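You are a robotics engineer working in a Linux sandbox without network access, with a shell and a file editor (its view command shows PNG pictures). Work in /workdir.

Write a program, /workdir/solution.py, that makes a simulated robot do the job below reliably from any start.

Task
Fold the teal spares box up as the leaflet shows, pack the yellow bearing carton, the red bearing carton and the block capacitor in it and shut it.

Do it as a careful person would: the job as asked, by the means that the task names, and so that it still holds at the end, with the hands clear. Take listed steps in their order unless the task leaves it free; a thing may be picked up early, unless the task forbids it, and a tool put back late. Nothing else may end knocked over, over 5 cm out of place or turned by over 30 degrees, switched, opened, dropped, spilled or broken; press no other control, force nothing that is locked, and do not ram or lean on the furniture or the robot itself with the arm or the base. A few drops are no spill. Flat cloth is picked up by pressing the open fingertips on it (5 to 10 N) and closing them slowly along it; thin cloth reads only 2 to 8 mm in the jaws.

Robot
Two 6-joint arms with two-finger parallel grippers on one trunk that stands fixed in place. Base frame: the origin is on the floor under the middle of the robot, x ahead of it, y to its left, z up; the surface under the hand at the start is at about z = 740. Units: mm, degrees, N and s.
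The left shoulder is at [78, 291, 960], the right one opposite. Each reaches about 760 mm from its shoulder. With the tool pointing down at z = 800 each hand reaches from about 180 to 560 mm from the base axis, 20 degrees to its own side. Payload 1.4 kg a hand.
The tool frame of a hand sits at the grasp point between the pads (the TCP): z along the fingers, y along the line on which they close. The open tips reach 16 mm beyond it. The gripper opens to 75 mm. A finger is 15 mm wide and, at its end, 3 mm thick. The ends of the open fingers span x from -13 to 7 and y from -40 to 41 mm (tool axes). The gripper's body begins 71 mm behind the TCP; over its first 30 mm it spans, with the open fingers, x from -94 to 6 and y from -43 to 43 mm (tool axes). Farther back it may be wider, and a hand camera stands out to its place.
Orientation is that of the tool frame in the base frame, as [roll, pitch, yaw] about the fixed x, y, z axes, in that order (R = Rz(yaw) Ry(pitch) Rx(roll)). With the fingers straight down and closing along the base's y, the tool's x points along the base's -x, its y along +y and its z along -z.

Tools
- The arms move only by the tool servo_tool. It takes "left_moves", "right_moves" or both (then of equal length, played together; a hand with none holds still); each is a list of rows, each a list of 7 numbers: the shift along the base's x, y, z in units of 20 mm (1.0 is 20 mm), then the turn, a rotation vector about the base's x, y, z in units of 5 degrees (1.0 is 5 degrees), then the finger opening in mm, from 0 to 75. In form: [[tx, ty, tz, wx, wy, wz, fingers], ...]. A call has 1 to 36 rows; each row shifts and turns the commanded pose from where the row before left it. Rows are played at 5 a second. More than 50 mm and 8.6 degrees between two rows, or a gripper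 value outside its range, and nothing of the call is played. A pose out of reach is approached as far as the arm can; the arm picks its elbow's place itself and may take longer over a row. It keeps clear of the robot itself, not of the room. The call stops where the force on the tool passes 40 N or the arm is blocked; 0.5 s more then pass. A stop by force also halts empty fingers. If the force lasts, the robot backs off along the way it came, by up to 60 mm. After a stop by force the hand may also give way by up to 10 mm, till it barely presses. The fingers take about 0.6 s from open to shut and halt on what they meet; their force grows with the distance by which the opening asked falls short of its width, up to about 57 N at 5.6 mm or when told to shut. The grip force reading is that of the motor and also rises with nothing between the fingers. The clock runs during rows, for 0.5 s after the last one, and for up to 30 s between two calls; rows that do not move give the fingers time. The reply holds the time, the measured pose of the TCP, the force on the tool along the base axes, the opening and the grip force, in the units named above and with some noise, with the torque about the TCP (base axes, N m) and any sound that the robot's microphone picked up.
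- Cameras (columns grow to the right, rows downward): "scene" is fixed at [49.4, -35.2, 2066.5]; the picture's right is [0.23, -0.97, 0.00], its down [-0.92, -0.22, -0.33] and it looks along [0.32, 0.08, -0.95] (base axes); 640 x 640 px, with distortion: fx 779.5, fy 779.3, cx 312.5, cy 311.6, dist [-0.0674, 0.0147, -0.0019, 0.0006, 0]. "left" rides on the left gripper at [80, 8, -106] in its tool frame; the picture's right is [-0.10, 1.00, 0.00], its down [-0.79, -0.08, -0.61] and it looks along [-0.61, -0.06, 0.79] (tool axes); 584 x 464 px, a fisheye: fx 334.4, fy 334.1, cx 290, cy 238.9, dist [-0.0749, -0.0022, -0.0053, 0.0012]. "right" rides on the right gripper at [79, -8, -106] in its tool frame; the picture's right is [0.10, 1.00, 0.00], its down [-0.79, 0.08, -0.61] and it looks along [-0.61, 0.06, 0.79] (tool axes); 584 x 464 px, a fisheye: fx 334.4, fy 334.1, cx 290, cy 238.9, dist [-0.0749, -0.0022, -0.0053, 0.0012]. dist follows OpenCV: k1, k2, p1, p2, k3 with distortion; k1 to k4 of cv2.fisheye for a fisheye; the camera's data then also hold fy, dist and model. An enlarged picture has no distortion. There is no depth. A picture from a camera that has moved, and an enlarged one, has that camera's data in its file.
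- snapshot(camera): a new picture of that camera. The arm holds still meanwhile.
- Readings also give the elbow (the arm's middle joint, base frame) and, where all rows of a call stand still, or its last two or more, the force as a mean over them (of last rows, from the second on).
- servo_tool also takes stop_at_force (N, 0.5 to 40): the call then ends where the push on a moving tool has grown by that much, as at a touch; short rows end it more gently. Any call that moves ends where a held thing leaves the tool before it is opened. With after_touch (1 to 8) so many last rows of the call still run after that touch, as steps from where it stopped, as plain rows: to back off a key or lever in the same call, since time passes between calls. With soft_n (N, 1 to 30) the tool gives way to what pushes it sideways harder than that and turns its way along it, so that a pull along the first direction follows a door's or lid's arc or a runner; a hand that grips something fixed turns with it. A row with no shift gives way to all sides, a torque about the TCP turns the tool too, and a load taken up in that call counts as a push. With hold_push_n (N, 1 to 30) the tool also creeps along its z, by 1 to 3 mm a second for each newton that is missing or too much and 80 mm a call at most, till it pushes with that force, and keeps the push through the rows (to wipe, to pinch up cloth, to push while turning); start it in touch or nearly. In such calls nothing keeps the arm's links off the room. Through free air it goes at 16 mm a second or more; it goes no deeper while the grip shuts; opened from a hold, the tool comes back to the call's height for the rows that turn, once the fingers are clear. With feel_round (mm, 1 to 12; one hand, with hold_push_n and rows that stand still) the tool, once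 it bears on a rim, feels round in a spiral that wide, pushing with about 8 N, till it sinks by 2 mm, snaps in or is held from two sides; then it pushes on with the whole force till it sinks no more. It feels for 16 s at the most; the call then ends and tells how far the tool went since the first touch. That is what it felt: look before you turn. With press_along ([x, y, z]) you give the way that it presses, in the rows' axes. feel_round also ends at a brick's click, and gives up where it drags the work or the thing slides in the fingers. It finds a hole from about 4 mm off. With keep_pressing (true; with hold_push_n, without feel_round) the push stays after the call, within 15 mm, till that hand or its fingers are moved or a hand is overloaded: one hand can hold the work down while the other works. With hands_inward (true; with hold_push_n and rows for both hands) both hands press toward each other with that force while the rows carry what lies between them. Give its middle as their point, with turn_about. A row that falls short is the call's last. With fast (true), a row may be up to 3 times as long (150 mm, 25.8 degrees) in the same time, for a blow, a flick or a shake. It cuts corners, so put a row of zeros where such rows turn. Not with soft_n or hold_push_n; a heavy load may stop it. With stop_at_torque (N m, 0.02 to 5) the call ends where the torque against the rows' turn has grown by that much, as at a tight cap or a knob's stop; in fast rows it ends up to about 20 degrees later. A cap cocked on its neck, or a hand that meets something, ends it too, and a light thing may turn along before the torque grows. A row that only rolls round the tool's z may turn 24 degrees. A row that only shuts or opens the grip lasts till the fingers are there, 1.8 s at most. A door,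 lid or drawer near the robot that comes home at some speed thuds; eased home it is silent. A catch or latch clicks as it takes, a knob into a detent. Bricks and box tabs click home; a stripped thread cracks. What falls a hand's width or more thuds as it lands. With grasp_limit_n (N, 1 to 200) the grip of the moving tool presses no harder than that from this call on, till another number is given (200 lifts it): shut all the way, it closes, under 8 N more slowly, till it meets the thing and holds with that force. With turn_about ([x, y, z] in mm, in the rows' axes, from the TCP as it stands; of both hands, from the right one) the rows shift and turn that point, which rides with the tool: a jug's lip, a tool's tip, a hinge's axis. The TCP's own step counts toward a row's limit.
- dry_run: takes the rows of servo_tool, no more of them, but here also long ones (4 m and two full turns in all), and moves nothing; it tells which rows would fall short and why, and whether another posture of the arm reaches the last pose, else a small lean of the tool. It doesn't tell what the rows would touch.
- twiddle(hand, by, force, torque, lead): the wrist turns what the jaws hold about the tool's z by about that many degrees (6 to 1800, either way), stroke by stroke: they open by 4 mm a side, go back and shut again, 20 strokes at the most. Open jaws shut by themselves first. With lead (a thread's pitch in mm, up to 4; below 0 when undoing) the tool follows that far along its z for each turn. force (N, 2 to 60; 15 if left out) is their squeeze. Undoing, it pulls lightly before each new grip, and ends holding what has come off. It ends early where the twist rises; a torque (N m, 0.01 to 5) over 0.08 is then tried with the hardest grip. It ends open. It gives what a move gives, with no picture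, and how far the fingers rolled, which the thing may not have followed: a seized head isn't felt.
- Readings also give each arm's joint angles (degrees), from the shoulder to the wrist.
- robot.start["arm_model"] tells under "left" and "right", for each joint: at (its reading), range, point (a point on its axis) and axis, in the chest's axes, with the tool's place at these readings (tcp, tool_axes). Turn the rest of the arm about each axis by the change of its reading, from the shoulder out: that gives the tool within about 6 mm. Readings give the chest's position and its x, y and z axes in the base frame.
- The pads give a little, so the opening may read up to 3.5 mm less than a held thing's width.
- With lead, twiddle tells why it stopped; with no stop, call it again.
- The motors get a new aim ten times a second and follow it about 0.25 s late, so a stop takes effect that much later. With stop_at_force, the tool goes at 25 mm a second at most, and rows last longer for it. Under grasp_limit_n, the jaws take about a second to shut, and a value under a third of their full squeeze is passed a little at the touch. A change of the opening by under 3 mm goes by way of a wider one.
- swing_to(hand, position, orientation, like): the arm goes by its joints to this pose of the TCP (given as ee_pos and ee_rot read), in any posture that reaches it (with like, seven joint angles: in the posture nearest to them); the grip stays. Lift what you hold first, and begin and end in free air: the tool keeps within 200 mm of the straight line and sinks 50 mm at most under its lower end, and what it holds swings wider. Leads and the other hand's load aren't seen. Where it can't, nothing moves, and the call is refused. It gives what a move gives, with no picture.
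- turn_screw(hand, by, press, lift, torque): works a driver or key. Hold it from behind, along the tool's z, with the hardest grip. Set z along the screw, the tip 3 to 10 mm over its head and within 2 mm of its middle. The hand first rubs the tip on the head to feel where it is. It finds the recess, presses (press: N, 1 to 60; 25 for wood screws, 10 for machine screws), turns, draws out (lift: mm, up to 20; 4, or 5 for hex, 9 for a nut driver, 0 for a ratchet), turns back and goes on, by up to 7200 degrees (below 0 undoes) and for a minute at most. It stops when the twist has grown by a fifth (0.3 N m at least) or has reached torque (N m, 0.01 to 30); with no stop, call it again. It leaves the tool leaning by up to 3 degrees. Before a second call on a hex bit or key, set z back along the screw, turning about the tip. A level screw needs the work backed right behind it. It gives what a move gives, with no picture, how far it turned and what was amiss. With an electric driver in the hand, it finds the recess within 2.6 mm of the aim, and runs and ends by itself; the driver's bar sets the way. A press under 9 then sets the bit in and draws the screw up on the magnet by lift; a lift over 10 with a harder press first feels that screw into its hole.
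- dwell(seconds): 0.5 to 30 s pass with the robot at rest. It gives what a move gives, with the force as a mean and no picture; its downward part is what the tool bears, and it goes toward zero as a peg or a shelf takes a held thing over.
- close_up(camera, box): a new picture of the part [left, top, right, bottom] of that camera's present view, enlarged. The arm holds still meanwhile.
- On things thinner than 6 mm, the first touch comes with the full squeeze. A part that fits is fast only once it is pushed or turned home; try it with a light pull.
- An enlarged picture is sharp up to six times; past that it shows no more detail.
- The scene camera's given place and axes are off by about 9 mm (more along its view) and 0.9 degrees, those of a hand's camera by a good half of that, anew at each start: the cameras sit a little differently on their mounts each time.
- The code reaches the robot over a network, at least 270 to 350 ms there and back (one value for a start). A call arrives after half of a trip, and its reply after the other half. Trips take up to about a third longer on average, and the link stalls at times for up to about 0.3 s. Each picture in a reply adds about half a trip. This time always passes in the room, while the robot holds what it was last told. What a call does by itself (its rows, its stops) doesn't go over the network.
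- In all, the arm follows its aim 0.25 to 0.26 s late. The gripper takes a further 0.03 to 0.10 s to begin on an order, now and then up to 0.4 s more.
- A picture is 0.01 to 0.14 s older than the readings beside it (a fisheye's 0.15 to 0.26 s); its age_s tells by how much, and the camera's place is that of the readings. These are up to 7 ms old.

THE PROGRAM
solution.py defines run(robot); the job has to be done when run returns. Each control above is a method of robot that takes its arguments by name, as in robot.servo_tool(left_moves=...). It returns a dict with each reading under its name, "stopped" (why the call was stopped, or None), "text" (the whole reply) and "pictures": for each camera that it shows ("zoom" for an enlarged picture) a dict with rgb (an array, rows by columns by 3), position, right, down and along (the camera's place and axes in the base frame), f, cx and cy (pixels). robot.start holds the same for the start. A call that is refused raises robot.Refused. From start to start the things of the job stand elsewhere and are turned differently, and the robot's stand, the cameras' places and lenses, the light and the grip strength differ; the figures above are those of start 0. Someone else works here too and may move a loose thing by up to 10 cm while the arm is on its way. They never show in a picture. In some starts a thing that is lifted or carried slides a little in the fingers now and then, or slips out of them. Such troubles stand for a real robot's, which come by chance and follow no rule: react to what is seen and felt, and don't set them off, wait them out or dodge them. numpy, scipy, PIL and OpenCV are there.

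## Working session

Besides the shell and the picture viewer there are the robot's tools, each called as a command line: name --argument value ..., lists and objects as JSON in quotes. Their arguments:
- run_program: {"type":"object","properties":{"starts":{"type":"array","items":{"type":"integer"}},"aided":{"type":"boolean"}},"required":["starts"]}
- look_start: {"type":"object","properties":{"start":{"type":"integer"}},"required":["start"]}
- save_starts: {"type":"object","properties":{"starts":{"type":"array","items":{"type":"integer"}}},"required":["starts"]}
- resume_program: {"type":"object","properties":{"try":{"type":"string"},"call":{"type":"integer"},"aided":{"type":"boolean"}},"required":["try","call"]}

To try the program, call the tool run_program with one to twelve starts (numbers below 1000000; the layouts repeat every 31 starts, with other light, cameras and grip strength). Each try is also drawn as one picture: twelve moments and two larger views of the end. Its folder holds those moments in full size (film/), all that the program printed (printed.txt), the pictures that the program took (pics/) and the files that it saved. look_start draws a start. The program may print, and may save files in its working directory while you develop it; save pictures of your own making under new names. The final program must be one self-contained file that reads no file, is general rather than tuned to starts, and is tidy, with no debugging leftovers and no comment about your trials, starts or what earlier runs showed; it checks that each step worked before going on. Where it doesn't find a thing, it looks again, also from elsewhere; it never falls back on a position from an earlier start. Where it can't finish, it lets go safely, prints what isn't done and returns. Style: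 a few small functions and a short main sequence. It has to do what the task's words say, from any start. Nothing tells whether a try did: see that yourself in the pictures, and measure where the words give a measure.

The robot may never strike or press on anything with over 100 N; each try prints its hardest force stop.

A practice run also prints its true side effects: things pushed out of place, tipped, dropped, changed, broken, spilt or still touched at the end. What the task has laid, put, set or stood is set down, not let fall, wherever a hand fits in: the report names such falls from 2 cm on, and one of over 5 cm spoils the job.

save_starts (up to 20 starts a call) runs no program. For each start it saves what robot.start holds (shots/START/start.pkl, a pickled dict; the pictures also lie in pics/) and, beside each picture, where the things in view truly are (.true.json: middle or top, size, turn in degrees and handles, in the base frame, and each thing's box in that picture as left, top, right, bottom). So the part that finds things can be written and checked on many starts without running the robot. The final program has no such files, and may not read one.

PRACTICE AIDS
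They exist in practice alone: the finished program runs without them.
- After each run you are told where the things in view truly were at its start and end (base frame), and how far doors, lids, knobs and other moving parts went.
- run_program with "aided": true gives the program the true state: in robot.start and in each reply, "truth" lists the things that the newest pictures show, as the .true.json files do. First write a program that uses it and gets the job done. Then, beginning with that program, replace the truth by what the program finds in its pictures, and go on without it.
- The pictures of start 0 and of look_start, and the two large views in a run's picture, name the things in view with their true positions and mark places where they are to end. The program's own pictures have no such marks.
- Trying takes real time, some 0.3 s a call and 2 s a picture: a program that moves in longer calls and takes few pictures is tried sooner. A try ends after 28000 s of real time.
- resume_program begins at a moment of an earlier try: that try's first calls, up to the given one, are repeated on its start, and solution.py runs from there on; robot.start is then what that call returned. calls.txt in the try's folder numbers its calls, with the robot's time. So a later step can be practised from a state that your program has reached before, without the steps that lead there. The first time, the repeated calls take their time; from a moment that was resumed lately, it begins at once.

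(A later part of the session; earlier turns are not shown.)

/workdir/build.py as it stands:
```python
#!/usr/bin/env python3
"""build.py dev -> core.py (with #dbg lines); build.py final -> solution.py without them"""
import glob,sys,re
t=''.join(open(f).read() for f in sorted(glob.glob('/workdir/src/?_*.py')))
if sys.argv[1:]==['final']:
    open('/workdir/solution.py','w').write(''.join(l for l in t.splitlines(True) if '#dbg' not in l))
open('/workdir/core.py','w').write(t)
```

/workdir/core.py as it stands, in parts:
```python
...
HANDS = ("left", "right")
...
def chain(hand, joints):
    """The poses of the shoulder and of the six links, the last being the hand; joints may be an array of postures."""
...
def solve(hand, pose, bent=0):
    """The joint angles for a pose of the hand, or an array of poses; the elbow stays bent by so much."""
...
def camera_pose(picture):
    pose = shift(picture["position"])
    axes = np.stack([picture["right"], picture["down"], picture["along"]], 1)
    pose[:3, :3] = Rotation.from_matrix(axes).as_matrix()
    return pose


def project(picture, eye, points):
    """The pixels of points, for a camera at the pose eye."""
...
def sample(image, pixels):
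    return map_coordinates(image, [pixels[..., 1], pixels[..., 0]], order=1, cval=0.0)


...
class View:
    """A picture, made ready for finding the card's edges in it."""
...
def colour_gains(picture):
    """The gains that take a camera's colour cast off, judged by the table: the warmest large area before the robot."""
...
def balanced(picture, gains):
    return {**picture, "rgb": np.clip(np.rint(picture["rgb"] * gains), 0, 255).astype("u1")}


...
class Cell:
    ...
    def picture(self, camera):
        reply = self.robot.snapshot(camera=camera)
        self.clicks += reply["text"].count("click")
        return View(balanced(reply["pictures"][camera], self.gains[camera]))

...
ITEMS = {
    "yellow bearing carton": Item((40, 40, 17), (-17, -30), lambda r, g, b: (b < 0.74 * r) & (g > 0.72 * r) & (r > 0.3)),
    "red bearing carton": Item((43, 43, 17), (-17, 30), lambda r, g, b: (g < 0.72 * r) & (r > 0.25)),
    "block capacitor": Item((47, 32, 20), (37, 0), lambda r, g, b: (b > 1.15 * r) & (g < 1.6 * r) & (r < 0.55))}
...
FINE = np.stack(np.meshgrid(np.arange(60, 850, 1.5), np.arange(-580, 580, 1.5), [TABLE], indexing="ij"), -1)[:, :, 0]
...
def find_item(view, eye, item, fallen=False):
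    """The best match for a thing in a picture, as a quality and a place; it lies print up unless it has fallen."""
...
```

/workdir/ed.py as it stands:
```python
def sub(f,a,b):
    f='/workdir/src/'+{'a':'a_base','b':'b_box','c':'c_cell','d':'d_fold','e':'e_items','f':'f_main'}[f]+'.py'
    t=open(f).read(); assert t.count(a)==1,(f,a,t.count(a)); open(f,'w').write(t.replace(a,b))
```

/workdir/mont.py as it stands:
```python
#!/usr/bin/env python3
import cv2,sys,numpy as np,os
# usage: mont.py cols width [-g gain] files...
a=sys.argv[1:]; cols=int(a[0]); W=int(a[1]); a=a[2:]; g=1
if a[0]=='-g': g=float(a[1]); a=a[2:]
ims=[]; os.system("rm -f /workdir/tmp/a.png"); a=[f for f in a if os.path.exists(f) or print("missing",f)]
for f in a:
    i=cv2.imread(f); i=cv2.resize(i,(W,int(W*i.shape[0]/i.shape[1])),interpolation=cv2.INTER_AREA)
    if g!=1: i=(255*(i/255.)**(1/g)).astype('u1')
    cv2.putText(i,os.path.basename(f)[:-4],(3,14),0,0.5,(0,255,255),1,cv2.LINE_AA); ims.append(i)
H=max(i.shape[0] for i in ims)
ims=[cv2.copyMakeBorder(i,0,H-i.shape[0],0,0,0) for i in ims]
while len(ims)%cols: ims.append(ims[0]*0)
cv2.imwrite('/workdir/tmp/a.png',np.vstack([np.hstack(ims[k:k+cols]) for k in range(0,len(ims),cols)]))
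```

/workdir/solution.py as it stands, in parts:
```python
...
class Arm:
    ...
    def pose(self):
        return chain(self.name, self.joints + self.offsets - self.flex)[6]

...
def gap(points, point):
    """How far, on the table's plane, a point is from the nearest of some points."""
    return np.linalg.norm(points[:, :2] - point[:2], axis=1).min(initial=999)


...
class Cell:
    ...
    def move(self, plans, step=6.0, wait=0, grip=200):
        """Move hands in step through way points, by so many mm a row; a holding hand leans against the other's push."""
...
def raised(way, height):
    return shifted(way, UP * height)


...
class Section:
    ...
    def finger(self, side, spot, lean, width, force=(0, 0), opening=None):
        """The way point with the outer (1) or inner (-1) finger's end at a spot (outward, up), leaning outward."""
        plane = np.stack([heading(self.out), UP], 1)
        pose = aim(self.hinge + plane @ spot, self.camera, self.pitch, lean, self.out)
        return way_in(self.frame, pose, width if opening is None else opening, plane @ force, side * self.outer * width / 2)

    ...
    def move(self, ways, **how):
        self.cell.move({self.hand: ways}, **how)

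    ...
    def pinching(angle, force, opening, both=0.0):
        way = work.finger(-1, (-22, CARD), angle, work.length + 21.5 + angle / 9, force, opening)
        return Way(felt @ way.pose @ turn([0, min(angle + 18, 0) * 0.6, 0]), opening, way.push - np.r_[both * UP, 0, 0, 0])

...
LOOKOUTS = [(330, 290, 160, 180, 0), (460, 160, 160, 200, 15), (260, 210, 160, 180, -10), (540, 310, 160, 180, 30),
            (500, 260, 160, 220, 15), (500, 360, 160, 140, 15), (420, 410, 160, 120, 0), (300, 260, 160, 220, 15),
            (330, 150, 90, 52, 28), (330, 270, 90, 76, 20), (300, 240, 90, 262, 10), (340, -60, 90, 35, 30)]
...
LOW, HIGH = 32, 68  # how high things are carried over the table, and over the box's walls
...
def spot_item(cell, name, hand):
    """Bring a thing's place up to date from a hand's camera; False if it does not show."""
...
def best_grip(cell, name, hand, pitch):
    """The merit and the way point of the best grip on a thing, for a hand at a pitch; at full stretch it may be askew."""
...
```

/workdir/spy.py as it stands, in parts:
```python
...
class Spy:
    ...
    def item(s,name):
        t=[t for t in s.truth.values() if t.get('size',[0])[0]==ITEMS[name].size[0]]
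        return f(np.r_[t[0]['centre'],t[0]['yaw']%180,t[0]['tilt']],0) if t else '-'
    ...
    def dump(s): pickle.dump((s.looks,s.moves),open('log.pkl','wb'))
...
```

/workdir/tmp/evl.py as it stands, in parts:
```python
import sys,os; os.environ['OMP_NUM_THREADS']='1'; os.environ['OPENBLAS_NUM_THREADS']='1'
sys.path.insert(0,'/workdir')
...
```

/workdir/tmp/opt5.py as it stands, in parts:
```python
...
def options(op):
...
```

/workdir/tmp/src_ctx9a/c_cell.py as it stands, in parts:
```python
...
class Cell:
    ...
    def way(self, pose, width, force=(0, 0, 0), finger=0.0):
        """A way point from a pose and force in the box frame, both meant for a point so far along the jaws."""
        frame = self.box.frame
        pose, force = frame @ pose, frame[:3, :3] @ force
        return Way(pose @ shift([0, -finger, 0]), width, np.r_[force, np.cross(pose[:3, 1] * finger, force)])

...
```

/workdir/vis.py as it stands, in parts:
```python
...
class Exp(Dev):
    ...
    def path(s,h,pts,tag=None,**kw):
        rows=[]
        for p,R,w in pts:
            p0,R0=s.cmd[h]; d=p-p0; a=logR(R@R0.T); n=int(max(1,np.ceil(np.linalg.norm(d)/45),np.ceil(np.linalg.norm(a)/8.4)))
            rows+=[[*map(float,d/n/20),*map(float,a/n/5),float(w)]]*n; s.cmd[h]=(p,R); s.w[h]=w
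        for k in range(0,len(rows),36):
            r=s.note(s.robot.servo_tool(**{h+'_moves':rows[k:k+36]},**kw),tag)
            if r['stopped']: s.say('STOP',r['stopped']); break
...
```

resume_program --try "065_start1003" --call 447 --aided true

```text
start 1003: the program ran to its end; ended at 1182 s after 6 calls; force stops 0; side effects: none; picture: runs/066_start1003/film.png
truly, at the start (base frame, mm): teal spares box middle [301.0, -67.0, 741.0], turned -87.0 degrees; bearing carton middle [217.0, 287.0, 748.0], turned -35.0 degrees; teal spares box inside top [303.0, -67.0, 743.0], turned -87.0 degrees; bearing carton middle [518.0, 201.0, 748.0], turned 47.0 degrees; block capacitor middle [539.0, -318.0, 750.0], turned -1.0 degrees; teal spares box left side middle [296.0, 33.0, 741.0], turned to -0.0 degrees (shut 90.0, open 0.0); teal spares box right side middle [306.0, -168.0, 741.0], turned to -0.0 degrees (shut 90.0, open 0.0); teal spares box left back ear middle [391.0, 38.0, 741.0], turned to 0.0 degrees (shut 90.0, open 0.0); teal spares box left front ear middle [199.0, 28.0, 741.0], turned to -0.0 degrees (shut 90.0, open 0.0); teal spares box right back ear middle [401.0, -163.0, 741.0], turned to 0.0 degrees (shut 90.0, open 0.0); teal spares box right front ear middle [209.0, -172.0, 741.0], turned to -0.0 degrees (shut 90.0, open 0.0); teal spares box back wall middle [397.0, -62.0, 741.0], turned to -0.0 degrees (shut 90.0, open 0.0); teal spares box front wall middle [206.0, -72.0, 741.0], turned to -0.0 degrees (shut 90.0, open 0.0); teal spares box wall top middle [178.0, -73.0, 741.0], turned to -0.0 degrees (shut 90.0, open 0.0); teal spares box inner wall middle [151.0, -75.0, 741.0], turned to 0.0 degrees (shut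 90.0, open 0.0); teal spares box left lid wing middle [486.0, 32.0, 741.0], turned to 0.0 degrees (shut 90.0, open 0.0)
truly, at the end (base frame, mm): teal spares box middle [355.0, 74.0, 741.0], turned -177.0 degrees; bearing carton middle [323.0, 87.0, 751.0], turned -177.0 degrees; teal spares box inside top [355.0, 73.0, 743.0], turned -177.0 degrees; bearing carton middle [383.0, 92.0, 751.0], turned 3.0 degrees; block capacitor middle [354.0, 39.0, 753.0], turned 4.0 degrees; teal spares box wall top middle [350.0, 143.0, 790.0], turned to 88.8 degrees (shut 90.0, open 0.0); teal spares box front wall middle [350.0, 146.0, 766.0], turned to 89.4 degrees (shut 90.0, open 0.0); teal spares box lid flap middle [351.0, 134.0, 773.0], turned to 88.0 degrees (shut 90.0, open 0.0); teal spares box inner wall middle [351.0, 139.0, 766.0], turned to 90.3 degrees (shut 90.0, open 0.0); teal spares box right front ear middle [303.0, 140.0, 766.0], turned to 89.6 degrees (shut 90.0, open 0.0); teal spares box left front ear middle [398.0, 145.0, 766.0], turned to 89.6 degrees (shut 90.0, open 0.0); teal spares box lid middle [355.0, 67.0, 791.0], turned to 91.4 degrees (shut 90.0, open 0.0); teal spares box right lid wing middle [284.0, 66.0, 773.0], turned to 92.4 degrees (shut 90.0, open 0.0); teal spares box right side middle [278.0, 70.0, 766.0], turned to 89.5 degrees (shut 90.0, open 0.0); teal spares box left lid wing middle [426.0, 75.0, 773.0], turned to 93.2 degrees (shut 90.0, open 0.0); teal spares box left side middle [431.0, 79.0, 766.0], turned to 89.5 degrees (shut 90.0, open 0.0)
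truly, parts that move: teal spares box left side turns from 90 (shut) to 0 (open) degrees: -0 at the start, -0.1 to 144.5 on the way, 89.5 at the end; teal spares box right side turns from 90 (shut) to 0 (open) degrees: -0 at the start, -0 to 142.9 on the way, 89.5 at the end; teal spares box left back ear turns from 90 (shut) to 0 (open) degrees: 0 at the start, -23.2 to 155 on the way, 89.4 at the end; teal spares box left front ear turns from 90 (shut) to 0 (open) degrees: -0 at the start, -23.3 to 154.6 on the way, 89.6 at the end; teal spares box right back ear turns from 90 (shut) to 0 (open) degrees: 0 at the start, -18.9 to 155.5 on the way, 89.4 at the end; teal spares box right front ear turns from 90 (shut) to 0 (open) degrees: -0 at the start, -18.9 to 155.7 on the way, 89.6 at the end; teal spares box back wall turns from 90 (shut) to 0 (open) degrees: -0 at the start, -1.4 to 90.5 on the way, 87.3 at the end; teal spares box front wall turns from 90 (shut) to 0 (open) degrees: -0 at the start, -4.1 to 90.7 on the way, 89.4 at the end
1028.1 [('lid', 91.4)]
1058.9 [('lid', 91.4)]
1089.8 [('lid', 91.4)]
1120.6 [('lid', 91.4)]
1151.4 [('lid', 91.4)]
1182.2 [('lid', 91.4)]
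```

```bash
cd /workdir; ./build.py final; cmp solution.py tmp/solution_065.py && echo "final restored"
```

```text
final restored
```

```bash
cd /workdir; a=runs/065_start1001/pics; b=runs/065_start1010/pics; ./mont.py 4 390 -g 1.3 $a/421_right.png $a/433_right.png $a/457_right.png $a/459_right.png $b/428_right.png $b/434_right.png $b/436_right.png $b/438_right.png $b/443_right.png $b/463_right.png $b/467_right.png $b/471_right.png; grep -n "" runs/065_start1001/calls.txt | sed -n '366,382p' | cut -d: -f2 | tr '\n' ';' | cut -c1-700; echo;  sed -n '374,390p' runs/065_start1010/calls.txt | tr '\n' ';' | cut -c1-700
```

```text
366 828.4 s servo_tool;367 831.4 s servo_tool;368 832.9 s servo_tool;369 833.2 s snapshot;370 838.4 s servo_tool;371 838.8 s snapshot;372 841.0 s servo_tool;373 843.1 s servo_tool;374 846.0 s servo_tool;375 849.6 s servo_tool;376 852.2 s servo_tool;377 853.3 s swing_to;378 854.3 s swing_to;379 857.0 s servo_tool;380 857.3 s snapshot;381 858.5 s snapshot;382 859.2 s snapshot;

374 829.6 s servo_tool;375 831.1 s servo_tool;376 831.5 s snapshot;377 837.5 s servo_tool;378 837.9 s snapshot;379 839.9 s servo_tool;380 841.9 s servo_tool;381 846.4 s servo_tool;382 849.9 s servo_tool;383 851.3 s servo_tool;384 851.7 s snapshot;385 854.0 s servo_tool;386 854.4 s snapshot;387 855.1 s snapshot;388 855.8 s snapshot;389 860.2 s servo_tool;390 860.7 s snapshot;
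```

View /workdir/tmp/a.png

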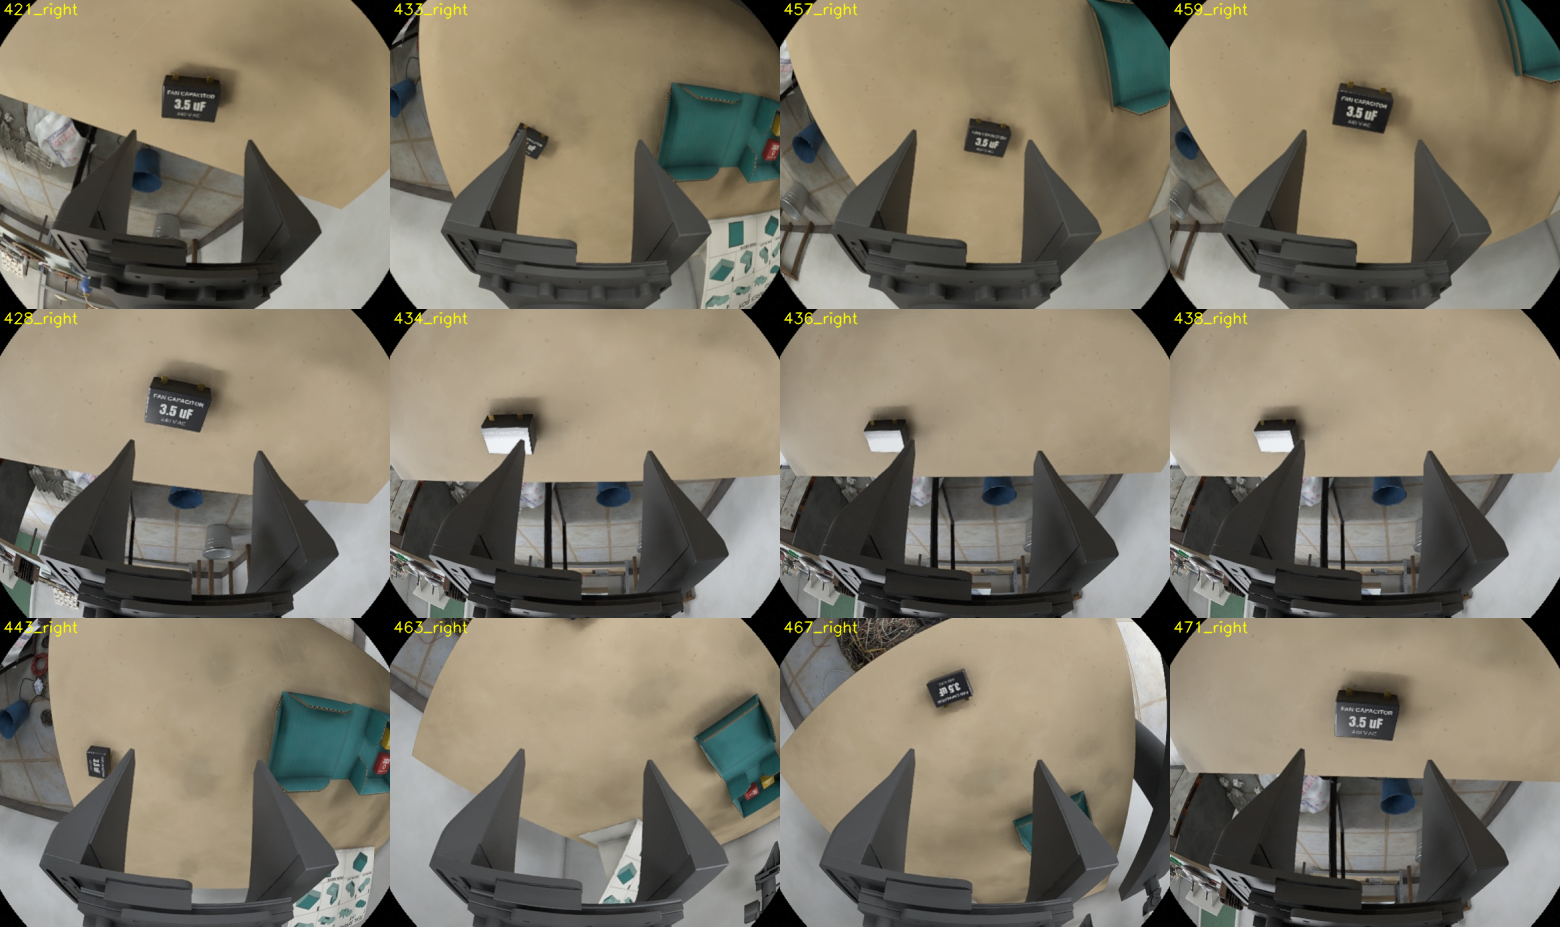

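```bash
cd /workdir; cat > tmp/it4.py <<'E'
import sys,json,glob,os; sys.path.insert(0,'/workdir')
from core import *
import core
def load(p):
    d=json.load(open(p[:-4]+'.json')); d['rgb']=cv2.imread(p)[...,::-1].copy(); d.setdefault('f',d.get('fx')); return d
def why(view,eye,item):
    rgb = cv2.GaussianBlur(view.picture["rgb"].astype("f4"), (0, 0), 0.7)
    coloured = item.colour(*np.moveaxis(rgb / view.table, -1, 0)); pixels = project(view.picture, eye, FINE)
    mask = cv2.morphologyEx((sample(coloured * view.lit, pixels) > 0.5).astype("u1"), cv2.MORPH_CLOSE, np.ones((5, 5)))
    mask = cv2.morphologyEx(mask, cv2.MORPH_OPEN, np.ones((3, 3))); blue = sample(rgb[..., 2], pixels)
    backdrop = sample((view.card | (view.teal < -0.1)) & ~coloured, pixels); out=[]
    for contour in cv2.findContours(mask, cv2.RETR_LIST, cv2.CHAIN_APPROX_SIMPLE)[0]:
        hull = cv2.convexHull(contour); a=cv2.contourArea(hull)
        if a>150:
            inside = cv2.fillConvexPoly(np.zeros_like(mask), hull, 1); around = cv2.dilate(inside, np.ones((15, 15))) > cv2.dilate(inside, np.ones((5, 5)))
            c=FINE[inside>0].mean(0)[:2]
            if np.linalg.norm(c-AT)<60: out.append((c.round().tolist(),int(a),'back %.2f fill %.2f'%(backdrop[around].mean(),mask[inside>0].mean()),np.percentile(blue[inside>0],[15,95]).round().tolist()))
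    return out
if __name__=='__main__':
  for run,ns in (('065_start1001',[459,433,437,441,445,449,453,457]),('065_start1010',[471,428,434,436,443,447,451,455,459,463,467])):
    g=colour_gains(load(f'runs/{run}/pics/000_right.png')); AT=None
    for n in ns:
        p=load(f'runs/{run}/pics/{n}_right.png'); v=View(balanced(p,g)); eye=camera_pose(p); r=find_item(v,eye,ITEMS['block capacitor'],run.endswith('01'))
        if AT is None: AT=np.array(r[1:3])
        print(run[-4:],n,np.round(r,2).tolist(),'px',project(p,eye,np.r_[AT,750]).round(),why(v,eye,ITEMS['block capacitor']))
E
python3 tmp/it4.py 2>&1 | cut -c1-200
```

```text
1001 459 [0.85, 446.24, -332.35, 60.0, 0.0] px [287. 162.] [([452.0, -333.0], 836, 'back 0.98 fill 0.94', [17.0, 119.0])]
1001 433 [0, 0, 0, 0, 0] px [239. 252.] []
1001 437 [0, 0, 0, 0, 0] px [239. 241.] []
1001 441 [0.68, 416.55, -384.66, 78.0, 0.0] px [133. 119.] []
1001 445 [0, 0, 0, 0, 0] px [167. 312.] []
1001 449 [0, 0, 0, 0, 0] px [295. -56.] []
1001 453 [0.74, 408.46, -381.21, 72.0, 0.0] px [209.  80.] []
1001 457 [0.81, 442.13, -330.54, 72.0, 0.0] px [308. 213.] [([449.0, -331.0], 835, 'back 0.98 fill 0.91', [24.0, 119.0])]
1010 471 [0.81, 464.87, -429.47, 6.0, 0.0] px [296. 151.] [([466.0, -438.0], 936, 'back 0.89 fill 0.93', [29.0, 137.0])]
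1010 428 [0.84, 535.81, -393.21, 0.0, 0.0] px [150. 183.] []
1010 434 [0, 0, 0, 0, 0] px [184. 193.] []
1010 436 [0, 0, 0, 0, 0] px [161. 196.] [([461.0, -417.0], 190, 'back 0.54 fill 0.74', [10.0, 81.0])]
1010 443 [0, 0, 0, 0, 0] px [140. 207.] []
1010 447 [0.64, 470.6, -425.39, 12.0, 0.0] px [ 48. 145.] [([476.0, -439.0], 902, 'back 0.85 fill 0.90', [25.0, 115.0])]
1010 451 [0, 0, 0, 0, 0] px [ 86. 283.] []
1010 455 [0, 0, 0, 0, 0] px [128. -61.] []
1010 459 [0.67, 468.61, -428.11, 3.0, 0.0] px [111. 135.] [([472.0, -439.0], 832, 'back 0.88 fill 0.92', [31.0, 124.0])]
1010 463 [0, 0, 0, 0, 0] px [288. -31.] []
1010 467 [0.95, 468.16, -427.25, 177.0, 0.0] px [257. 101.] [([472.0, -425.0], 855, 'back 0.98 fill 0.94', [23.0, 134.0])]
```

```bash
cd /workdir; cat > tmp/it5.py <<'E'
import os; os.environ['OMP_NUM_THREADS']=os.environ['OPENBLAS_NUM_THREADS']='1'
import sys,glob,pickle; sys.path.insert(0,'/workdir')
from core import *
from multiprocessing import Pool
cv2.setNumThreads(1)
def one(fn):
    looks,_=pickle.load(open(fn,'rb')); out=[]
    for l in looks[::2]:
        if 'after' not in l: continue
        p=dict(l['pic']); p['rgb']=cv2.imdecode(p['rgb'],1); v=View(p); h=l['hand']; k=6*HANDS.index(h)
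        eye=chain(h,solve(h,camera_pose(p)@np.linalg.inv(l['lens']))+l['after'][k:k+6])[6]@l['mount']@l['lens']
        for name,item in ITEMS.items():
            t=[t for t in l['truth'].values() if t.get('size',[0])[0]==item.size[0]]
            if t:
                r=find_item(v,eye,item,True)
                if r[0]>0: out.append((name[:3],r[0],np.hypot(r[1]-t[0]['centre'][0],r[2]-t[0]['centre'][1]),fn.split('/')[-2],l['n'],r[1],r[2],r[4]))
    return out
if __name__=='__main__':
    with Pool(min(os.cpu_count(),8)) as P: R=sum(P.map(one,sorted(glob.glob('/workdir/runs/061_*/log.pkl')+glob.glob('/workdir/runs/057_*/log.pkl'))),[])
    pickle.dump(R,open('/workdir/tmp/it5.pkl','wb')); bins=[0,.4,.5,.55,.6,.65,.7,.8,1]; print(bins)
    for n in ('yel','red','blo'):
        print(n,'true ',np.histogram([r[1] for r in R if r[0]==n and r[2]<30],bins)[0],'false',np.histogram([r[1] for r in R if r[0]==n and r[2]>=30],bins)[0])
    for r in sorted([r for r in R if r[2]>=30],key=lambda r:-r[1])[:12]: print(r[0],round(r[1],2),int(r[2]),r[3],r[4],int(r[5]),int(r[6]),r[7])
E
nproc; time python3 tmp/it5.py
```

```text
2
[0, 0.4, 0.5, 0.55, 0.6, 0.65, 0.7, 0.8, 1]
yel true  [  1  10   6   8   5   2  12 131] false [ 2 12  4  0  3  0  0  6]
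red true  [  4   4   8   1  10   3  22 126] false [3 0 0 1 0 1 2 0]
blo true  [ 5 28 27 21 24 10 46 31] false [4 1 2 3 2 1 4 0]
yel 0.95 43 057_start212 87 406 273 0
yel 0.94 42 057_start212 103 408 273 0
yel 0.94 31 057_start212 72 420 271 0
yel 0.94 38 057_start212 82 413 275 0
yel 0.94 37 057_start212 93 413 273 0
yel 0.84 33 057_start212 197 418 273 0
blo 0.8 31 057_start212 77 541 -380 0
blo 0.79 35 057_start212 98 541 -375 0
red 0.77 31 057_start212 93 346 324 0
blo 0.77 43 057_start212 106 533 -363 0
blo 0.71 30 057_start178 388 383 72 0
red 0.7 38 057_start212 87 339 323 0
real	3m10.573s
user	4m10.780s
sys	0m24.821s
```

```bash
cd /workdir; python3 - <<'E'
import pickle,numpy as np
R=pickle.load(open('tmp/it5.pkl','rb'))
for r in sorted([r for r in R if r[2]>=50],key=lambda r:-r[1])[:8]: print(r[0],round(r[1],2),int(r[2]),r[3],r[4],int(r[5]),int(r[6]),r[7])
m=[r for r in R if .52<r[1]<=.7 and '212' not in r[3]]
print(len(m),'error of weak matches',np.percentile([r[2] for r in m],[50,90,100]).round(),'on edge',sum(r[7]>0 for r in m))
E
```

```text
yel 0.49 51 057_start178 354 323 51 0
yel 0.49 60 057_start176 385 333 34 0
yel 0.47 60 057_start185 345 334 44 0
yel 0.47 51 057_start171 358 327 33 0
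yel 0.46 59 061_start219 356 328 51 0
yel 0.44 60 061_start215 342 314 149 0
yel 0.44 75 061_start220 364 334 30 0
blo 0.39 550 061_start222 191 446 164 2
117 error of weak matches [16. 30. 39.] on edge 4
```

```bash
cd /workdir; python3 - <<'E'
from ed import sub
sub('e','def spot_item(cell, name, hand):','def spot_item(cell, name, hand, least=0.7):')
sub('e','''    if quality > 0.7:
        cell.items[name] = np.array(place)
    return quality > 0.7
''','''    if quality > least:
        cell.items[name] = np.array(place)
    return quality > least
''')
sub('e','if that is not known, both hands look round for it."""','if that is not known, both hands look round for it, and in a second round a glimpse will do."""')
sub('e','    for x, y, height, camera, pitch in LOOKOUTS:','    for least, (x, y, height, camera, pitch) in product((0.7, 0.5), LOOKOUTS):')
sub('e','''            if spot_item(cell, name, hand):
                return cell.items[name]''','''            if spot_item(cell, name, hand, least):
                return cell.items[name]''')
sub('e','''    cell.move({hand: [raised(way, np.interp(gap(walls, way.pose[:3, 3]), [75, 120], [HIGH - LOW, 0])) for way in ways]}, step=30, wait=1, grip=30)
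''','''    ways = [raised(way, np.interp(gap(walls, way.pose[:3, 3]), [75, 120], [HIGH - LOW, 0])) for way in ways]
    cell.move({hand: ways}, step=30, wait=1, grip=30)
''')
sub('e','''            options.append((merits.max() + best_grip(cell, name, hand, pitch)[0] - abs(pitch) / 3, hand, pitch, poses[merits.argmax()]))
''','''            total = merits.max() + best_grip(cell, name, hand, pitch)[0] - abs(pitch) / 3
            options.append((total, hand, pitch, poses[merits.argmax()]))
''')
sub('d','''    work.move([pinching(level, (-3, -20), 0, 4)] * 5 + [pinching(angle, (-6, -25), 0) for angle in np.arange(-4, -lean - 1, -7)], grip=15)
''','''    work.move([pinching(level, (-3, -20), 0, 4)] * 5
              + [pinching(angle, (-6, -25), 0) for angle in np.arange(-4, -lean - 1, -7)], grip=15)
''')
sub('d','''    clamp.move([clamp.finger(0, (-3.4, 24), 0, 28)] * 3 + [clamp.finger(0, (2, 66), 10, 28)] * 2 + [clamp.finger(0, (110, 70), 10, 28)], step=14)
''','''    clamp.move([clamp.finger(0, (-3.4, 24), 0, 28)] * 3 + [clamp.finger(0, (2, 66), 10, 28)] * 2
               + [clamp.finger(0, (110, 70), 10, 28)], step=14)
''')
sub('f','except (Trouble, Stuck) as trouble:','except (Trouble, Stuck, robot.Refused) as trouble:')
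E
./build.py final; python3 -c "import solution"; diff tmp/solution_065.py solution.py | grep -c '^>'; rm -rf tmp/src_067; cp -r src tmp/src_067; cp solution.py tmp/solution_067.py
```

```text
15
```

run_program --starts '[1011,1012,1013,1014,1015,1016,1017,1018,1019,1020,1021,1022]'

```text
start 1011: the program ran to its end; ended at 1033 s after 447 calls; force stops 0; side effects: none; picture: runs/067_start1011/film.png
truly, at the start (base frame, mm): teal spares box middle [427.0, -17.0, 741.0], turned -36.0 degrees; bearing carton middle [607.0, 349.0, 748.0], turned -123.0 degrees; teal spares box inside top [428.0, -16.0, 743.0], turned -36.0 degrees; bearing carton middle [432.0, 289.0, 748.0], turned 74.0 degrees; block capacitor middle [571.0, -163.0, 750.0], turned 87.0 degrees; teal spares box wall top middle [356.0, -117.0, 741.0], turned to -0.0 degrees (shut 90.0, open 0.0); teal spares box front wall middle [372.0, -95.0, 741.0], turned to -0.0 degrees (shut 90.0, open 0.0); teal spares box inner wall middle [340.0, -139.0, 741.0], turned to 0.0 degrees (shut 90.0, open 0.0); teal spares box left front ear middle [289.0, -38.0, 741.0], turned to -0.0 degrees (shut 90.0, open 0.0); teal spares box left side middle [346.0, 41.0, 741.0], turned to -0.0 degrees (shut 90.0, open 0.0); teal spares box right front ear middle [453.0, -155.0, 741.0], turned to -0.0 degrees (shut 90.0, open 0.0); teal spares box right side middle [509.0, -76.0, 741.0], turned to -0.0 degrees (shut 90.0, open 0.0); teal spares box left back ear middle [401.0, 119.0, 741.0], turned to 0.0 degrees (shut 90.0, open 0.0); teal spares box back wall middle [483.0, 61.0, 741.0], turned to -0.0 degrees (shut 90.0, open 0.0); teal spares box left lid wing middle [464.0, 189.0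, 741.0], turned to 0.0 degrees (shut 90.0, open 0.0); teal spares box right back ear middle [565.0, 2.0, 741.0], turned to 0.0 degrees (shut 90.0, open 0.0)
truly, at the end (base frame, mm): teal spares box middle [360.0, 98.0, 741.0], turned -175.0 degrees; teal spares box inside top [360.0, 96.0, 743.0], turned -175.0 degrees; teal spares box wall top middle [353.0, 166.0, 790.0], turned to 89.8 degrees (shut 90.0, open 0.0); teal spares box front wall middle [353.0, 169.0, 766.0], turned to 89.4 degrees (shut 90.0, open 0.0); teal spares box inner wall middle [354.0, 162.0, 766.0], turned to 89.4 degrees (shut 90.0, open 0.0); teal spares box lid flap middle [354.0, 158.0, 768.0], turned to 86.1 degrees (shut 90.0, open 0.0); teal spares box lid middle [360.0, 91.0, 788.0], turned to 93.6 degrees (shut 90.0, open 0.0); teal spares box right lid wing middle [290.0, 87.0, 770.0], turned to 93.7 degrees (shut 90.0, open 0.0); teal spares box right side middle [283.0, 91.0, 766.0], turned to 89.6 degrees (shut 90.0, open 0.0); teal spares box left side middle [436.0, 105.0, 766.0], turned to 89.5 degrees (shut 90.0, open 0.0); teal spares box right back ear middle [317.0, 25.0, 766.0], turned to 89.4 degrees (shut 90.0, open 0.0); teal spares box back wall middle [366.0, 26.0, 766.0], turned to 87.4 degrees (shut 90.0, open 0.0); teal spares box left back ear middle [416.0, 34.0, 766.0], turned to 89.4 degrees (shut 90.0, open 0.0)
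truly, parts that move: teal spares box wall top turns from 90 (shut) to 0 (open) degrees: -0 at the start, -0.2 to 97.8 on the way, 89.8 at the end; teal spares box front wall turns from 90 (shut) to 0 (open) degrees: -0 at the start, -0.4 to 90.6 on the way, 89.4 at the end; teal spares box inner wall turns from 90 (shut) to 0 (open) degrees: 0 at the start, 0 to 110.8 on the way, 89.4 at the end; teal spares box left front ear turns from 90 (shut) to 0 (open) degrees: -0 at the start, -27.9 to 153.4 on the way, 89.6 at the end; teal spares box left side turns from 90 (shut) to 0 (open) degrees: -0 at the start, -0.1 to 146.2 on the way, 89.5 at the end; teal spares box right front ear turns from 90 (shut) to 0 (open) degrees: -0 at the start, -19 to 156 on the way, 89.6 at the end; teal spares box right side turns from 90 (shut) to 0 (open) degrees: -0 at the start, -0 to 142.9 on the way, 89.6 at the end; teal spares box left back ear turns from 90 (shut) to 0 (open) degrees: 0 at the start, -27.9 to 151.1 on the way, 89.4 at the end

start 1012: the program ran to its end; ended at 966 s after 434 calls; force stops 0; side effects: none; picture: runs/067_start1012/film.png
truly, at the start (base frame, mm): teal spares box middle [403.0, -59.0, 741.0], turned 139.0 degrees; bearing carton middle [419.0, 452.0, 748.0], turned -101.0 degrees; teal spares box inside top [402.0, -60.0, 743.0], turned 139.0 degrees; bearing carton middle [552.0, 269.0, 748.0], turned 132.0 degrees; block capacitor middle [418.0, -336.0, 750.0], turned 151.0 degrees; teal spares box right back ear middle [264.0, -65.0, 741.0], turned to 0.0 degrees (shut 90.0, open 0.0); teal spares box back wall middle [340.0, -131.0, 741.0], turned to -0.0 degrees (shut 90.0, open 0.0); teal spares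 box right lid wing middle [211.0, -143.0, 741.0], turned to 0.0 degrees (shut 90.0, open 0.0); teal spares box right side middle [327.0, 7.0, 741.0], turned to -0.0 degrees (shut 90.0, open 0.0); teal spares box right front ear middle [391.0, 80.0, 741.0], turned to -0.0 degrees (shut 90.0, open 0.0); teal spares box lid middle [281.0, -200.0, 741.0], turned to 0.0 degrees (shut 90.0, open 0.0); teal spares box left back ear middle [416.0, -197.0, 741.0], turned to 0.0 degrees (shut 90.0, open 0.0); teal spares box lid flap middle [224.0, -265.0, 741.0], turned to 0.0 degrees (shut 90.0, open 0.0); teal spares box left lid wing middle [347.0, -261.0, 741.0], turned to 0.0 degrees (shut 90.0, open 0.0); teal spares box left side middle [479.0, -125.0, 741.0], turned to -0.0 degrees (shut 90.0, open 0.0); teal spares box front wall middle [465.0, 13.0, 741.0], turned to -0.0 degrees (shut 90.0, open 0.0)
truly, at the end (base frame, mm): teal spares box middle [363.0, 100.0, 741.0], turned -171.0 degrees; bearing carton middle [390.0, 119.0, 751.0], turned 97.0 degrees; teal spares box wall top middle [352.0, 168.0, 790.0], turned to 87.8 degrees (shut 90.0, open 0.0); teal spares box front wall middle [351.0, 171.0, 766.0], turned to 89.4 degrees (shut 90.0, open 0.0); teal spares box inner wall middle [353.0, 164.0, 766.0], turned to 91.3 degrees (shut 90.0, open 0.0); teal spares box right front ear middle [305.0, 160.0, 766.0], turned to 89.6 degrees (shut 90.0, open 0.0); teal spares box left front ear middle [399.0, 176.0, 766.0], turned to 89.6 degrees (shut 90.0, open 0.0); teal spares box lid middle [364.0, 93.0, 789.0], turned to 93.0 degrees (shut 90.0, open 0.0); teal spares box right lid wing middle [293.0, 85.0, 771.0], turned to 91.1 degrees (shut 90.0, open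 0.0); teal spares box right side middle [287.0, 88.0, 766.0], turned to 89.3 degrees (shut 90.0, open 0.0); teal spares box left side middle [439.0, 113.0, 766.0], turned to 89.3 degrees (shut 90.0, open 0.0); teal spares box right back ear middle [325.0, 25.0, 766.0], turned to 89.4 degrees (shut 90.0, open 0.0); teal spares box back wall middle [374.0, 29.0, 766.0], turned to 87.4 degrees (shut 90.0, open 0.0); teal spares box left back ear middle [423.0, 41.0, 766.0], turned to 89.4 degrees (shut 90.0, open 0.0); box leaflet middle [760.0, 318.0, 873.0], turned -80.0 degrees
truly, parts that move: teal spares box right back ear turns from 90 (shut) to 0 (open) degrees: 0 at the start, -18 to 155.9 on the way, 89.4 at the end; teal spares box back wall turns from 90 (shut) to 0 (open) degrees: -0 at the start, -1.9 to 90.5 on the way, 87.4 at the end; teal spares box right lid wing turns from 90 (shut) to 0 (open) degrees: 0 at the start, 0 to 172 on the way, 91.1 at the end; teal spares box right side turns from 90 (shut) to 0 (open) degrees: -0 at the start, -0 to 143 on the way, 89.3 at the end; teal spares box right front ear turns from 90 (shut) to 0 (open) degrees: -0 at the start, -19.5 to 155.3 on the way, 89.6 at the end; teal spares box lid turns from 90 (shut) to 0 (open) degrees: 0 at the start, -0.3 to 93 on the way, 93 at the end; teal spares box left back ear turns from 90 (shut) to 0 (open) degrees: 0 at the start, -27.1 to 154.7 on the way, 89.4 at the end; teal spares box lid flap turns from 90 (shut) to 0 (open) degrees: 0 at the start, 0 to 111.7 on the way, 86.6 at the end

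start 1013: the program ran to its end; ended at 940 s after 414 calls; force stops 0; side effects: none; picture: runs/067_start1013/film.png
truly, at the start (base frame, mm): teal spares box middle [295.0, 31.0, 741.0], turned -78.0 degrees; bearing carton middle [273.0, 284.0, 748.0], turned 56.0 degrees; teal spares box inside top [296.0, 31.0, 743.0], turned -78.0 degrees; bearing carton middle [428.0, 211.0, 748.0], turned -165.0 degrees; block capacitor middle [531.0, -145.0, 750.0], turned -129.0 degrees; teal spares box right side middle [315.0, -68.0, 741.0], turned to -0.0 degrees (shut 90.0, open 0.0); teal spares box left back ear middle [368.0, 148.0, 741.0], turned to 0.0 degrees (shut 90.0, open 0.0); teal spares box right back ear middle [408.0, -48.0, 741.0], turned to 0.0 degrees (shut 90.0, open 0.0); teal spares box left side middle [274.0, 129.0, 741.0], turned to -0.0 degrees (shut 90.0, open 0.0); teal spares box right front ear middle [220.0, -88.0, 741.0], turned to -0.0 degrees (shut 90.0, open 0.0); teal spares box left lid wing middle [462.0, 157.0, 741.0], turned to 0.0 degrees (shut 90.0, open 0.0); teal spares box back wall middle [389.0, 50.0, 741.0], turned to -0.0 degrees (shut 90.0, open 0.0); teal spares box front wall middle [201.0, 11.0, 741.0], turned to -0.0 degrees (shut 90.0, open 0.0); teal spares box wall top middle [174.0, 6.0, 741.0], turned to -0.0 degrees (shut 90.0, open 0.0); teal spares box right lid wing middle [498.0, -19.0, 741.0], turned to 0.0 degrees (shut 90.0, open 0.0); teal spares box left front ear middle [179.0, 109.0, 741.0], turned to -0.0 degrees (shut 90.0, open 0.0)
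truly, at the end (base frame, mm): teal spares box middle [364.0, 93.0, 741.0], turned -171.0 degrees; teal spares box inside top [364.0, 91.0, 743.0], turned -171.0 degrees; bearing carton middle [390.0, 114.0, 751.0], turned -171.0 degrees; teal spares box wall top middle [354.0, 160.0, 790.0], turned to 89.3 degrees (shut 90.0, open 0.0); teal spares box front wall middle [353.0, 164.0, 766.0], turned to 89.4 degrees (shut 90.0, open 0.0); teal spares box inner wall middle [354.0, 156.0, 766.0], turned to 89.9 degrees (shut 90.0, open 0.0); teal spares box lid flap middle [355.0, 152.0, 769.0], turned to 86.8 degrees (shut 90.0, open 0.0); teal spares box left front ear middle [401.0, 167.0, 766.0], turned to 89.6 degrees (shut 90.0, open 0.0); teal spares box lid middle [365.0, 85.0, 789.0], turned to 92.8 degrees (shut 90.0, open 0.0); teal spares box left lid wing middle [435.0, 99.0, 771.0], turned to 93.5 degrees (shut 90.0, open 0.0); teal spares box left side middle [440.0, 104.0, 766.0], turned to 89.5 degrees (shut 90.0, open 0.0); teal spares box right lid wing middle [294.0, 77.0, 771.0], turned to 91.2 degrees (shut 90.0, open 0.0); teal spares box right side middle [288.0, 81.0, 766.0], turned to 89.3 degrees (shut 90.0, open 0.0); teal spares box left back ear middle [424.0, 32.0, 766.0], turned to 89.4 degrees (shut 90.0, open 0.0); teal spares box back wall middle [375.0, 21.0, 766.0], turned to 87.4 degrees (shut 90.0, open 0.0); teal spares box right back ear middle [325.0, 17.0, 766.0], turned to 89.4 degrees (shut 90.0, open 0.0)
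truly, parts that move: teal spares box right side turns from 90 (shut) to 0 (open) degrees: -0 at the start, -0.1 to 141.5 on the way, 89.3 at the end; teal spares box left back ear turns from 90 (shut) to 0 (open) degrees: 0 at the start, -23.8 to 155.6 on the way, 89.4 at the end; teal spares box right back ear turns from 90 (shut) to 0 (open) degrees: 0 at the start, -14.4 to 155.9 on the way, 89.4 at the end; teal spares box left side turns from 90 (shut) to 0 (open) degrees: -0 at the start, -0 to 144.7 on the way, 89.5 at the end; teal spares box right front ear turns from 90 (shut) to 0 (open) degrees: -0 at the start, -14.4 to 155.5 on the way, 89.6 at the end; teal spares box left lid wing turns from 90 (shut) to 0 (open) degrees: 0 at the start, 0 to 172 on the way, 93.5 at the end; teal spares box back wall turns from 90 (shut) to 0 (open) degrees: -0 at the start, -1.3 to 90.5 on the way, 87.4 at the end; teal spares box front wall turns from 90 (shut) to 0 (open) degrees: -0 at the start, -1.9 to 90.7 on the way, 89.4 at the end

start 1014: the program ran to its end; ended at 1038 s after 450 calls; force stops 0; side effects: none; picture: runs/067_start1014/film.png
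truly, at the start (base frame, mm): teal spares box middle [483.0, 2.0, 741.0], turned -157.0 degrees; bearing carton middle [335.0, 324.0, 748.0], turned 118.0 degrees; teal spares box inside top [484.0, 0.0, 743.0], turned -157.0 degrees; bearing carton middle [542.0, 443.0, 748.0], turned -41.0 degrees; block capacitor middle [280.0, -210.0, 750.0], turned 137.0 degrees; teal spares box right side middle [391.0, -38.0, 741.0], turned to -0.0 degrees (shut 90.0, open 0.0); teal spares box right back ear middle [428.0, -125.0, 741.0], turned to 0.0 degrees (shut 90.0, open 0.0); teal spares box right front ear middle [353.0, 52.0, 741.0], turned to -0.0 degrees (shut 90.0, open 0.0); teal spares box inner wall middle [425.0, 140.0, 741.0], turned to 0.0 degrees (shut 90.0, open 0.0); teal spares box wall top middle [435.0, 115.0, 741.0], turned to -0.0 degrees (shut 90.0, open 0.0); teal spares box front wall middle [446.0, 90.0, 741.0], turned to -0.0 degrees (shut 90.0, open 0.0); teal spares box right lid wing middle [474.0, -208.0, 741.0], turned to 0.0 degrees (shut 90.0, open 0.0); teal spares box back wall middle [521.0, -87.0, 741.0], turned to -0.0 degrees (shut 90.0, open 0.0); teal spares box left front ear middle [538.0, 131.0, 741.0], turned to -0.0 degrees (shut 90.0, open 0.0); teal spares box lid middle [556.0, -170.0, 741.0], turned to 0.0 degrees (shut 90.0, open 0.0); teal spares box left side middle [576.0, 41.0, 741.0], turned to -0.0 degrees (shut 90.0, open 0.0)
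truly, at the end (base frame, mm): teal spares box middle [363.0, 83.0, 741.0], turned -176.0 degrees; teal spares box wall top middle [358.0, 152.0, 790.0], turned to 84.9 degrees (shut 90.0, open 0.0); teal spares box front wall middle [358.0, 155.0, 766.0], turned to 89.4 degrees (shut 90.0, open 0.0); teal spares box lid flap middle [359.0, 143.0, 773.0], turned to 88.0 degrees (shut 90.0, open 0.0); teal spares box inner wall middle [358.0, 148.0, 766.0], turned to 94.2 degrees (shut 90.0, open 0.0); teal spares box right front ear middle [311.0, 148.0, 766.0], turned to 89.6 degrees (shut 90.0, open 0.0); teal spares box left front ear middle [406.0, 155.0, 766.0], turned to 89.6 degrees (shut 90.0, open 0.0); teal spares box lid middle [363.0, 76.0, 791.0], turned to 91.4 degrees (shut 90.0, open 0.0); teal spares box right lid wing middle [292.0, 75.0, 773.0], turned to 92.0 degrees (shut 90.0, open 0.0); teal spares box right side middle [286.0, 78.0, 766.0], turned to 89.1 degrees (shut 90.0, open 0.0); teal spares box left side middle [439.0, 88.0, 766.0], turned to 89.1 degrees (shut 90.0, open 0.0); teal spares box right back ear middle [317.0, 12.0, 766.0], turned to 89.4 degrees (shut 90.0, open 0.0); teal spares box back wall middle [367.0, 11.0, 766.0], turned to 87.3 degrees (shut 90.0, open 0.0); teal spares box left back ear middle [417.0, 18.0, 766.0], turned to 89.4 degrees (shut 90.0, open 0.0); box leaflet middle [723.0, 302.0, 873.0], turned -92.0 degrees
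truly, parts that move: teal spares box right side turns from 90 (shut) to 0 (open) degrees: -0 at the start, -0 to 140.7 on the way, 89.1 at the end; teal spares box right back ear turns from 90 (shut) to 0 (open) degrees: 0 at the start, -10.5 to 155.2 on the way, 89.4 at the end; teal spares box right front ear turns from 90 (shut) to 0 (open) degrees: -0 at the start, -12.9 to 155.6 on the way, 89.6 at the end; teal spares box inner wall turns from 90 (shut) to 0 (open) degrees: 0 at the start, 0 to 111.1 on the way, 94.2 at the end; teal spares box wall top turns from 90 (shut) to 0 (open) degrees: -0 at the start, -0.2 to 95.3 on the way, 84.9 at the end; teal spares box front wall turns from 90 (shut) to 0 (open) degrees: -0 at the start, -1 to 90.7 on the way, 89.4 at the end; teal spares box right lid wing turns from 90 (shut) to 0 (open) degrees: 0 at the start, 0 to 172 on the way, 92 at the end; teal spares box back wall turns from 90 (shut) to 0 (open) degrees: -0 at the start, -2.7 to 90.5 on the way, 87.3 at the end

start 1015: the program ran to its end; ended at 1009 s after 446 calls; force stops 0; side effects: none; picture: runs/067_start1015/film.png
truly, at the start (base frame, mm): teal spares box middle [467.0, -171.0, 741.0], turned -85.0 degrees; bearing carton middle [292.0, 84.0, 748.0], turned -123.0 degrees; teal spares box inside top [469.0, -171.0, 743.0], turned -85.0 degrees; bearing carton middle [400.0, 79.0, 748.0], turned -147.0 degrees; block capacitor middle [462.0, -390.0, 750.0], turned 5.0 degrees; teal spares box right front ear middle [379.0, -280.0, 741.0], turned to -0.0 degrees (shut 90.0, open 0.0); teal spares box inner wall middle [317.0, -184.0, 741.0], turned to 0.0 degrees (shut 90.0, open 0.0); teal spares box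 wall top middle [344.0, -182.0, 741.0], turned to -0.0 degrees (shut 90.0, open 0.0); teal spares box front wall middle [372.0, -179.0, 741.0], turned to -0.0 degrees (shut 90.0, open 0.0); teal spares box left front ear middle [361.0, -79.0, 741.0], turned to -0.0 degrees (shut 90.0, open 0.0); teal spares box right side middle [476.0, -271.0, 741.0], turned to -0.0 degrees (shut 90.0, open 0.0); teal spares box left side middle [458.0, -70.0, 741.0], turned to -0.0 degrees (shut 90.0, open 0.0); teal spares box right back ear middle [571.0, -262.0, 741.0], turned to 0.0 degrees (shut 90.0, open 0.0); teal spares box back wall middle [562.0, -162.0, 741.0], turned to -0.0 degrees (shut 90.0, open 0.0); teal spares box left back ear middle [553.0, -62.0, 741.0], turned to 0.0 degrees (shut 90.0, open 0.0); teal spares box right lid wing middle [664.0, -244.0, 741.0], turned to 0.0 degrees (shut 90.0, open 0.0)
truly, at the end (base frame, mm): teal spares box middle [367.0, 91.0, 741.0], turned -176.0 degrees; teal spares box wall top middle [361.0, 159.0, 790.0], turned to 87.5 degrees (shut 90.0, open 0.0); teal spares box front wall middle [361.0, 163.0, 766.0], turned to 89.4 degrees (shut 90.0, open 0.0); teal spares box inner wall middle [362.0, 156.0, 766.0], turned to 91.7 degrees (shut 90.0, open 0.0); teal spares box lid flap middle [362.0, 151.0, 764.0], turned to 84.8 degrees (shut 90.0, open 0.0); teal spares box left front ear middle [409.0, 163.0, 766.0], turned to 89.6 degrees (shut 90.0, open 0.0); teal spares box lid middle [367.0, 84.0, 787.0], turned to 94.9 degrees (shut 90.0, open 0.0); teal spares box right side middle [290.0, 85.0, 766.0], turned to 89.7 degrees (shut 90.0, open 0.0); teal spares box right lid wing middle [296.0, 81.0, 768.0],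 turned to 91.9 degrees (shut 90.0, open 0.0); teal spares box left side middle [443.0, 97.0, 766.0], turned to 89.7 degrees (shut 90.0, open 0.0); teal spares box left lid wing middle [437.0, 91.0, 769.0], turned to 94.8 degrees (shut 90.0, open 0.0); teal spares box right back ear middle [322.0, 19.0, 766.0], turned to 89.4 degrees (shut 90.0, open 0.0); teal spares box back wall middle [372.0, 19.0, 766.0], turned to 87.5 degrees (shut 90.0, open 0.0); teal spares box left back ear middle [421.0, 26.0, 766.0], turned to 89.4 degrees (shut 90.0, open 0.0); box leaflet middle [667.0, 217.0, 873.0], turned -90.0 degrees
truly, parts that move: teal spares box right front ear turns from 90 (shut) to 0 (open) degrees: -0 at the start, -17.8 to 155.8 on the way, 89.6 at the end; teal spares box inner wall turns from 90 (shut) to 0 (open) degrees: 0 at the start, 0 to 111.5 on the way, 91.7 at the end; teal spares box wall top turns from 90 (shut) to 0 (open) degrees: -0 at the start, -0.2 to 97.5 on the way, 87.5 at the end; teal spares box front wall turns from 90 (shut) to 0 (open) degrees: -0 at the start, -2.9 to 90.7 on the way, 89.4 at the end; teal spares box left front ear turns from 90 (shut) to 0 (open) degrees: -0 at the start, -24.7 to 155.2 on the way, 89.6 at the end; teal spares box right side turns from 90 (shut) to 0 (open) degrees: -0 at the start, -0 to 142.4 on the way, 89.7 at the end; teal spares box left side turns from 90 (shut) to 0 (open) degrees: -0 at the start, -0 to 145 on the way, 89.7 at the end; teal spares box right back ear turns from 90 (shut) to 0 (open) degrees: 0 at the start, -17 to 155.4 on the way, 89.4 at the end

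start 1016: the program ran to its end; ended at 936 s after 411 calls; force stops 0; side effects: none; picture: runs/067_start1016/film.png
truly, at the start (base frame, mm): teal spares box middle [338.0, 85.0, 741.0], turned -98.0 degrees; bearing carton middle [390.0, 415.0, 748.0], turned 99.0 degrees; teal spares box inside top [339.0, 84.0, 743.0], turned -98.0 degrees; bearing carton middle [352.0, 239.0, 748.0], turned 27.0 degrees; block capacitor middle [492.0, -229.0, 750.0], turned -54.0 degrees; teal spares box right front ear middle [227.0, -1.0, 741.0], turned to -0.0 degrees (shut 90.0, open 0.0); teal spares box right side middle [324.0, -15.0, 741.0], turned to -0.0 degrees (shut 90.0, open 0.0); teal spares box front wall middle [243.0, 98.0, 741.0], turned to -0.0 degrees (shut 90.0, open 0.0); teal spares box wall top middle [216.0, 102.0, 741.0], turned to -0.0 degrees (shut 90.0, open 0.0); teal spares box inner wall middle [189.0, 105.0, 741.0], turned to 0.0 degrees (shut 90.0, open 0.0); teal spares box right back ear middle [418.0, -28.0, 741.0], turned to 0.0 degrees (shut 90.0, open 0.0); teal spares box left side middle [351.0, 184.0, 741.0], turned to -0.0 degrees (shut 90.0, open 0.0); teal spares box left front ear middle [255.0, 198.0, 741.0], turned to -0.0 degrees (shut 90.0, open 0.0); teal spares box back wall middle [432.0, 72.0, 741.0], turned to -0.0 degrees (shut 90.0, open 0.0); teal spares box left back ear middle [446.0, 171.0, 741.0], turned to 0.0 degrees (shut 90.0, open 0.0); teal spares box right lid wing middle [513.0, -31.0, 741.0], turned to 0.0 degrees (shut 90.0, open 0.0)
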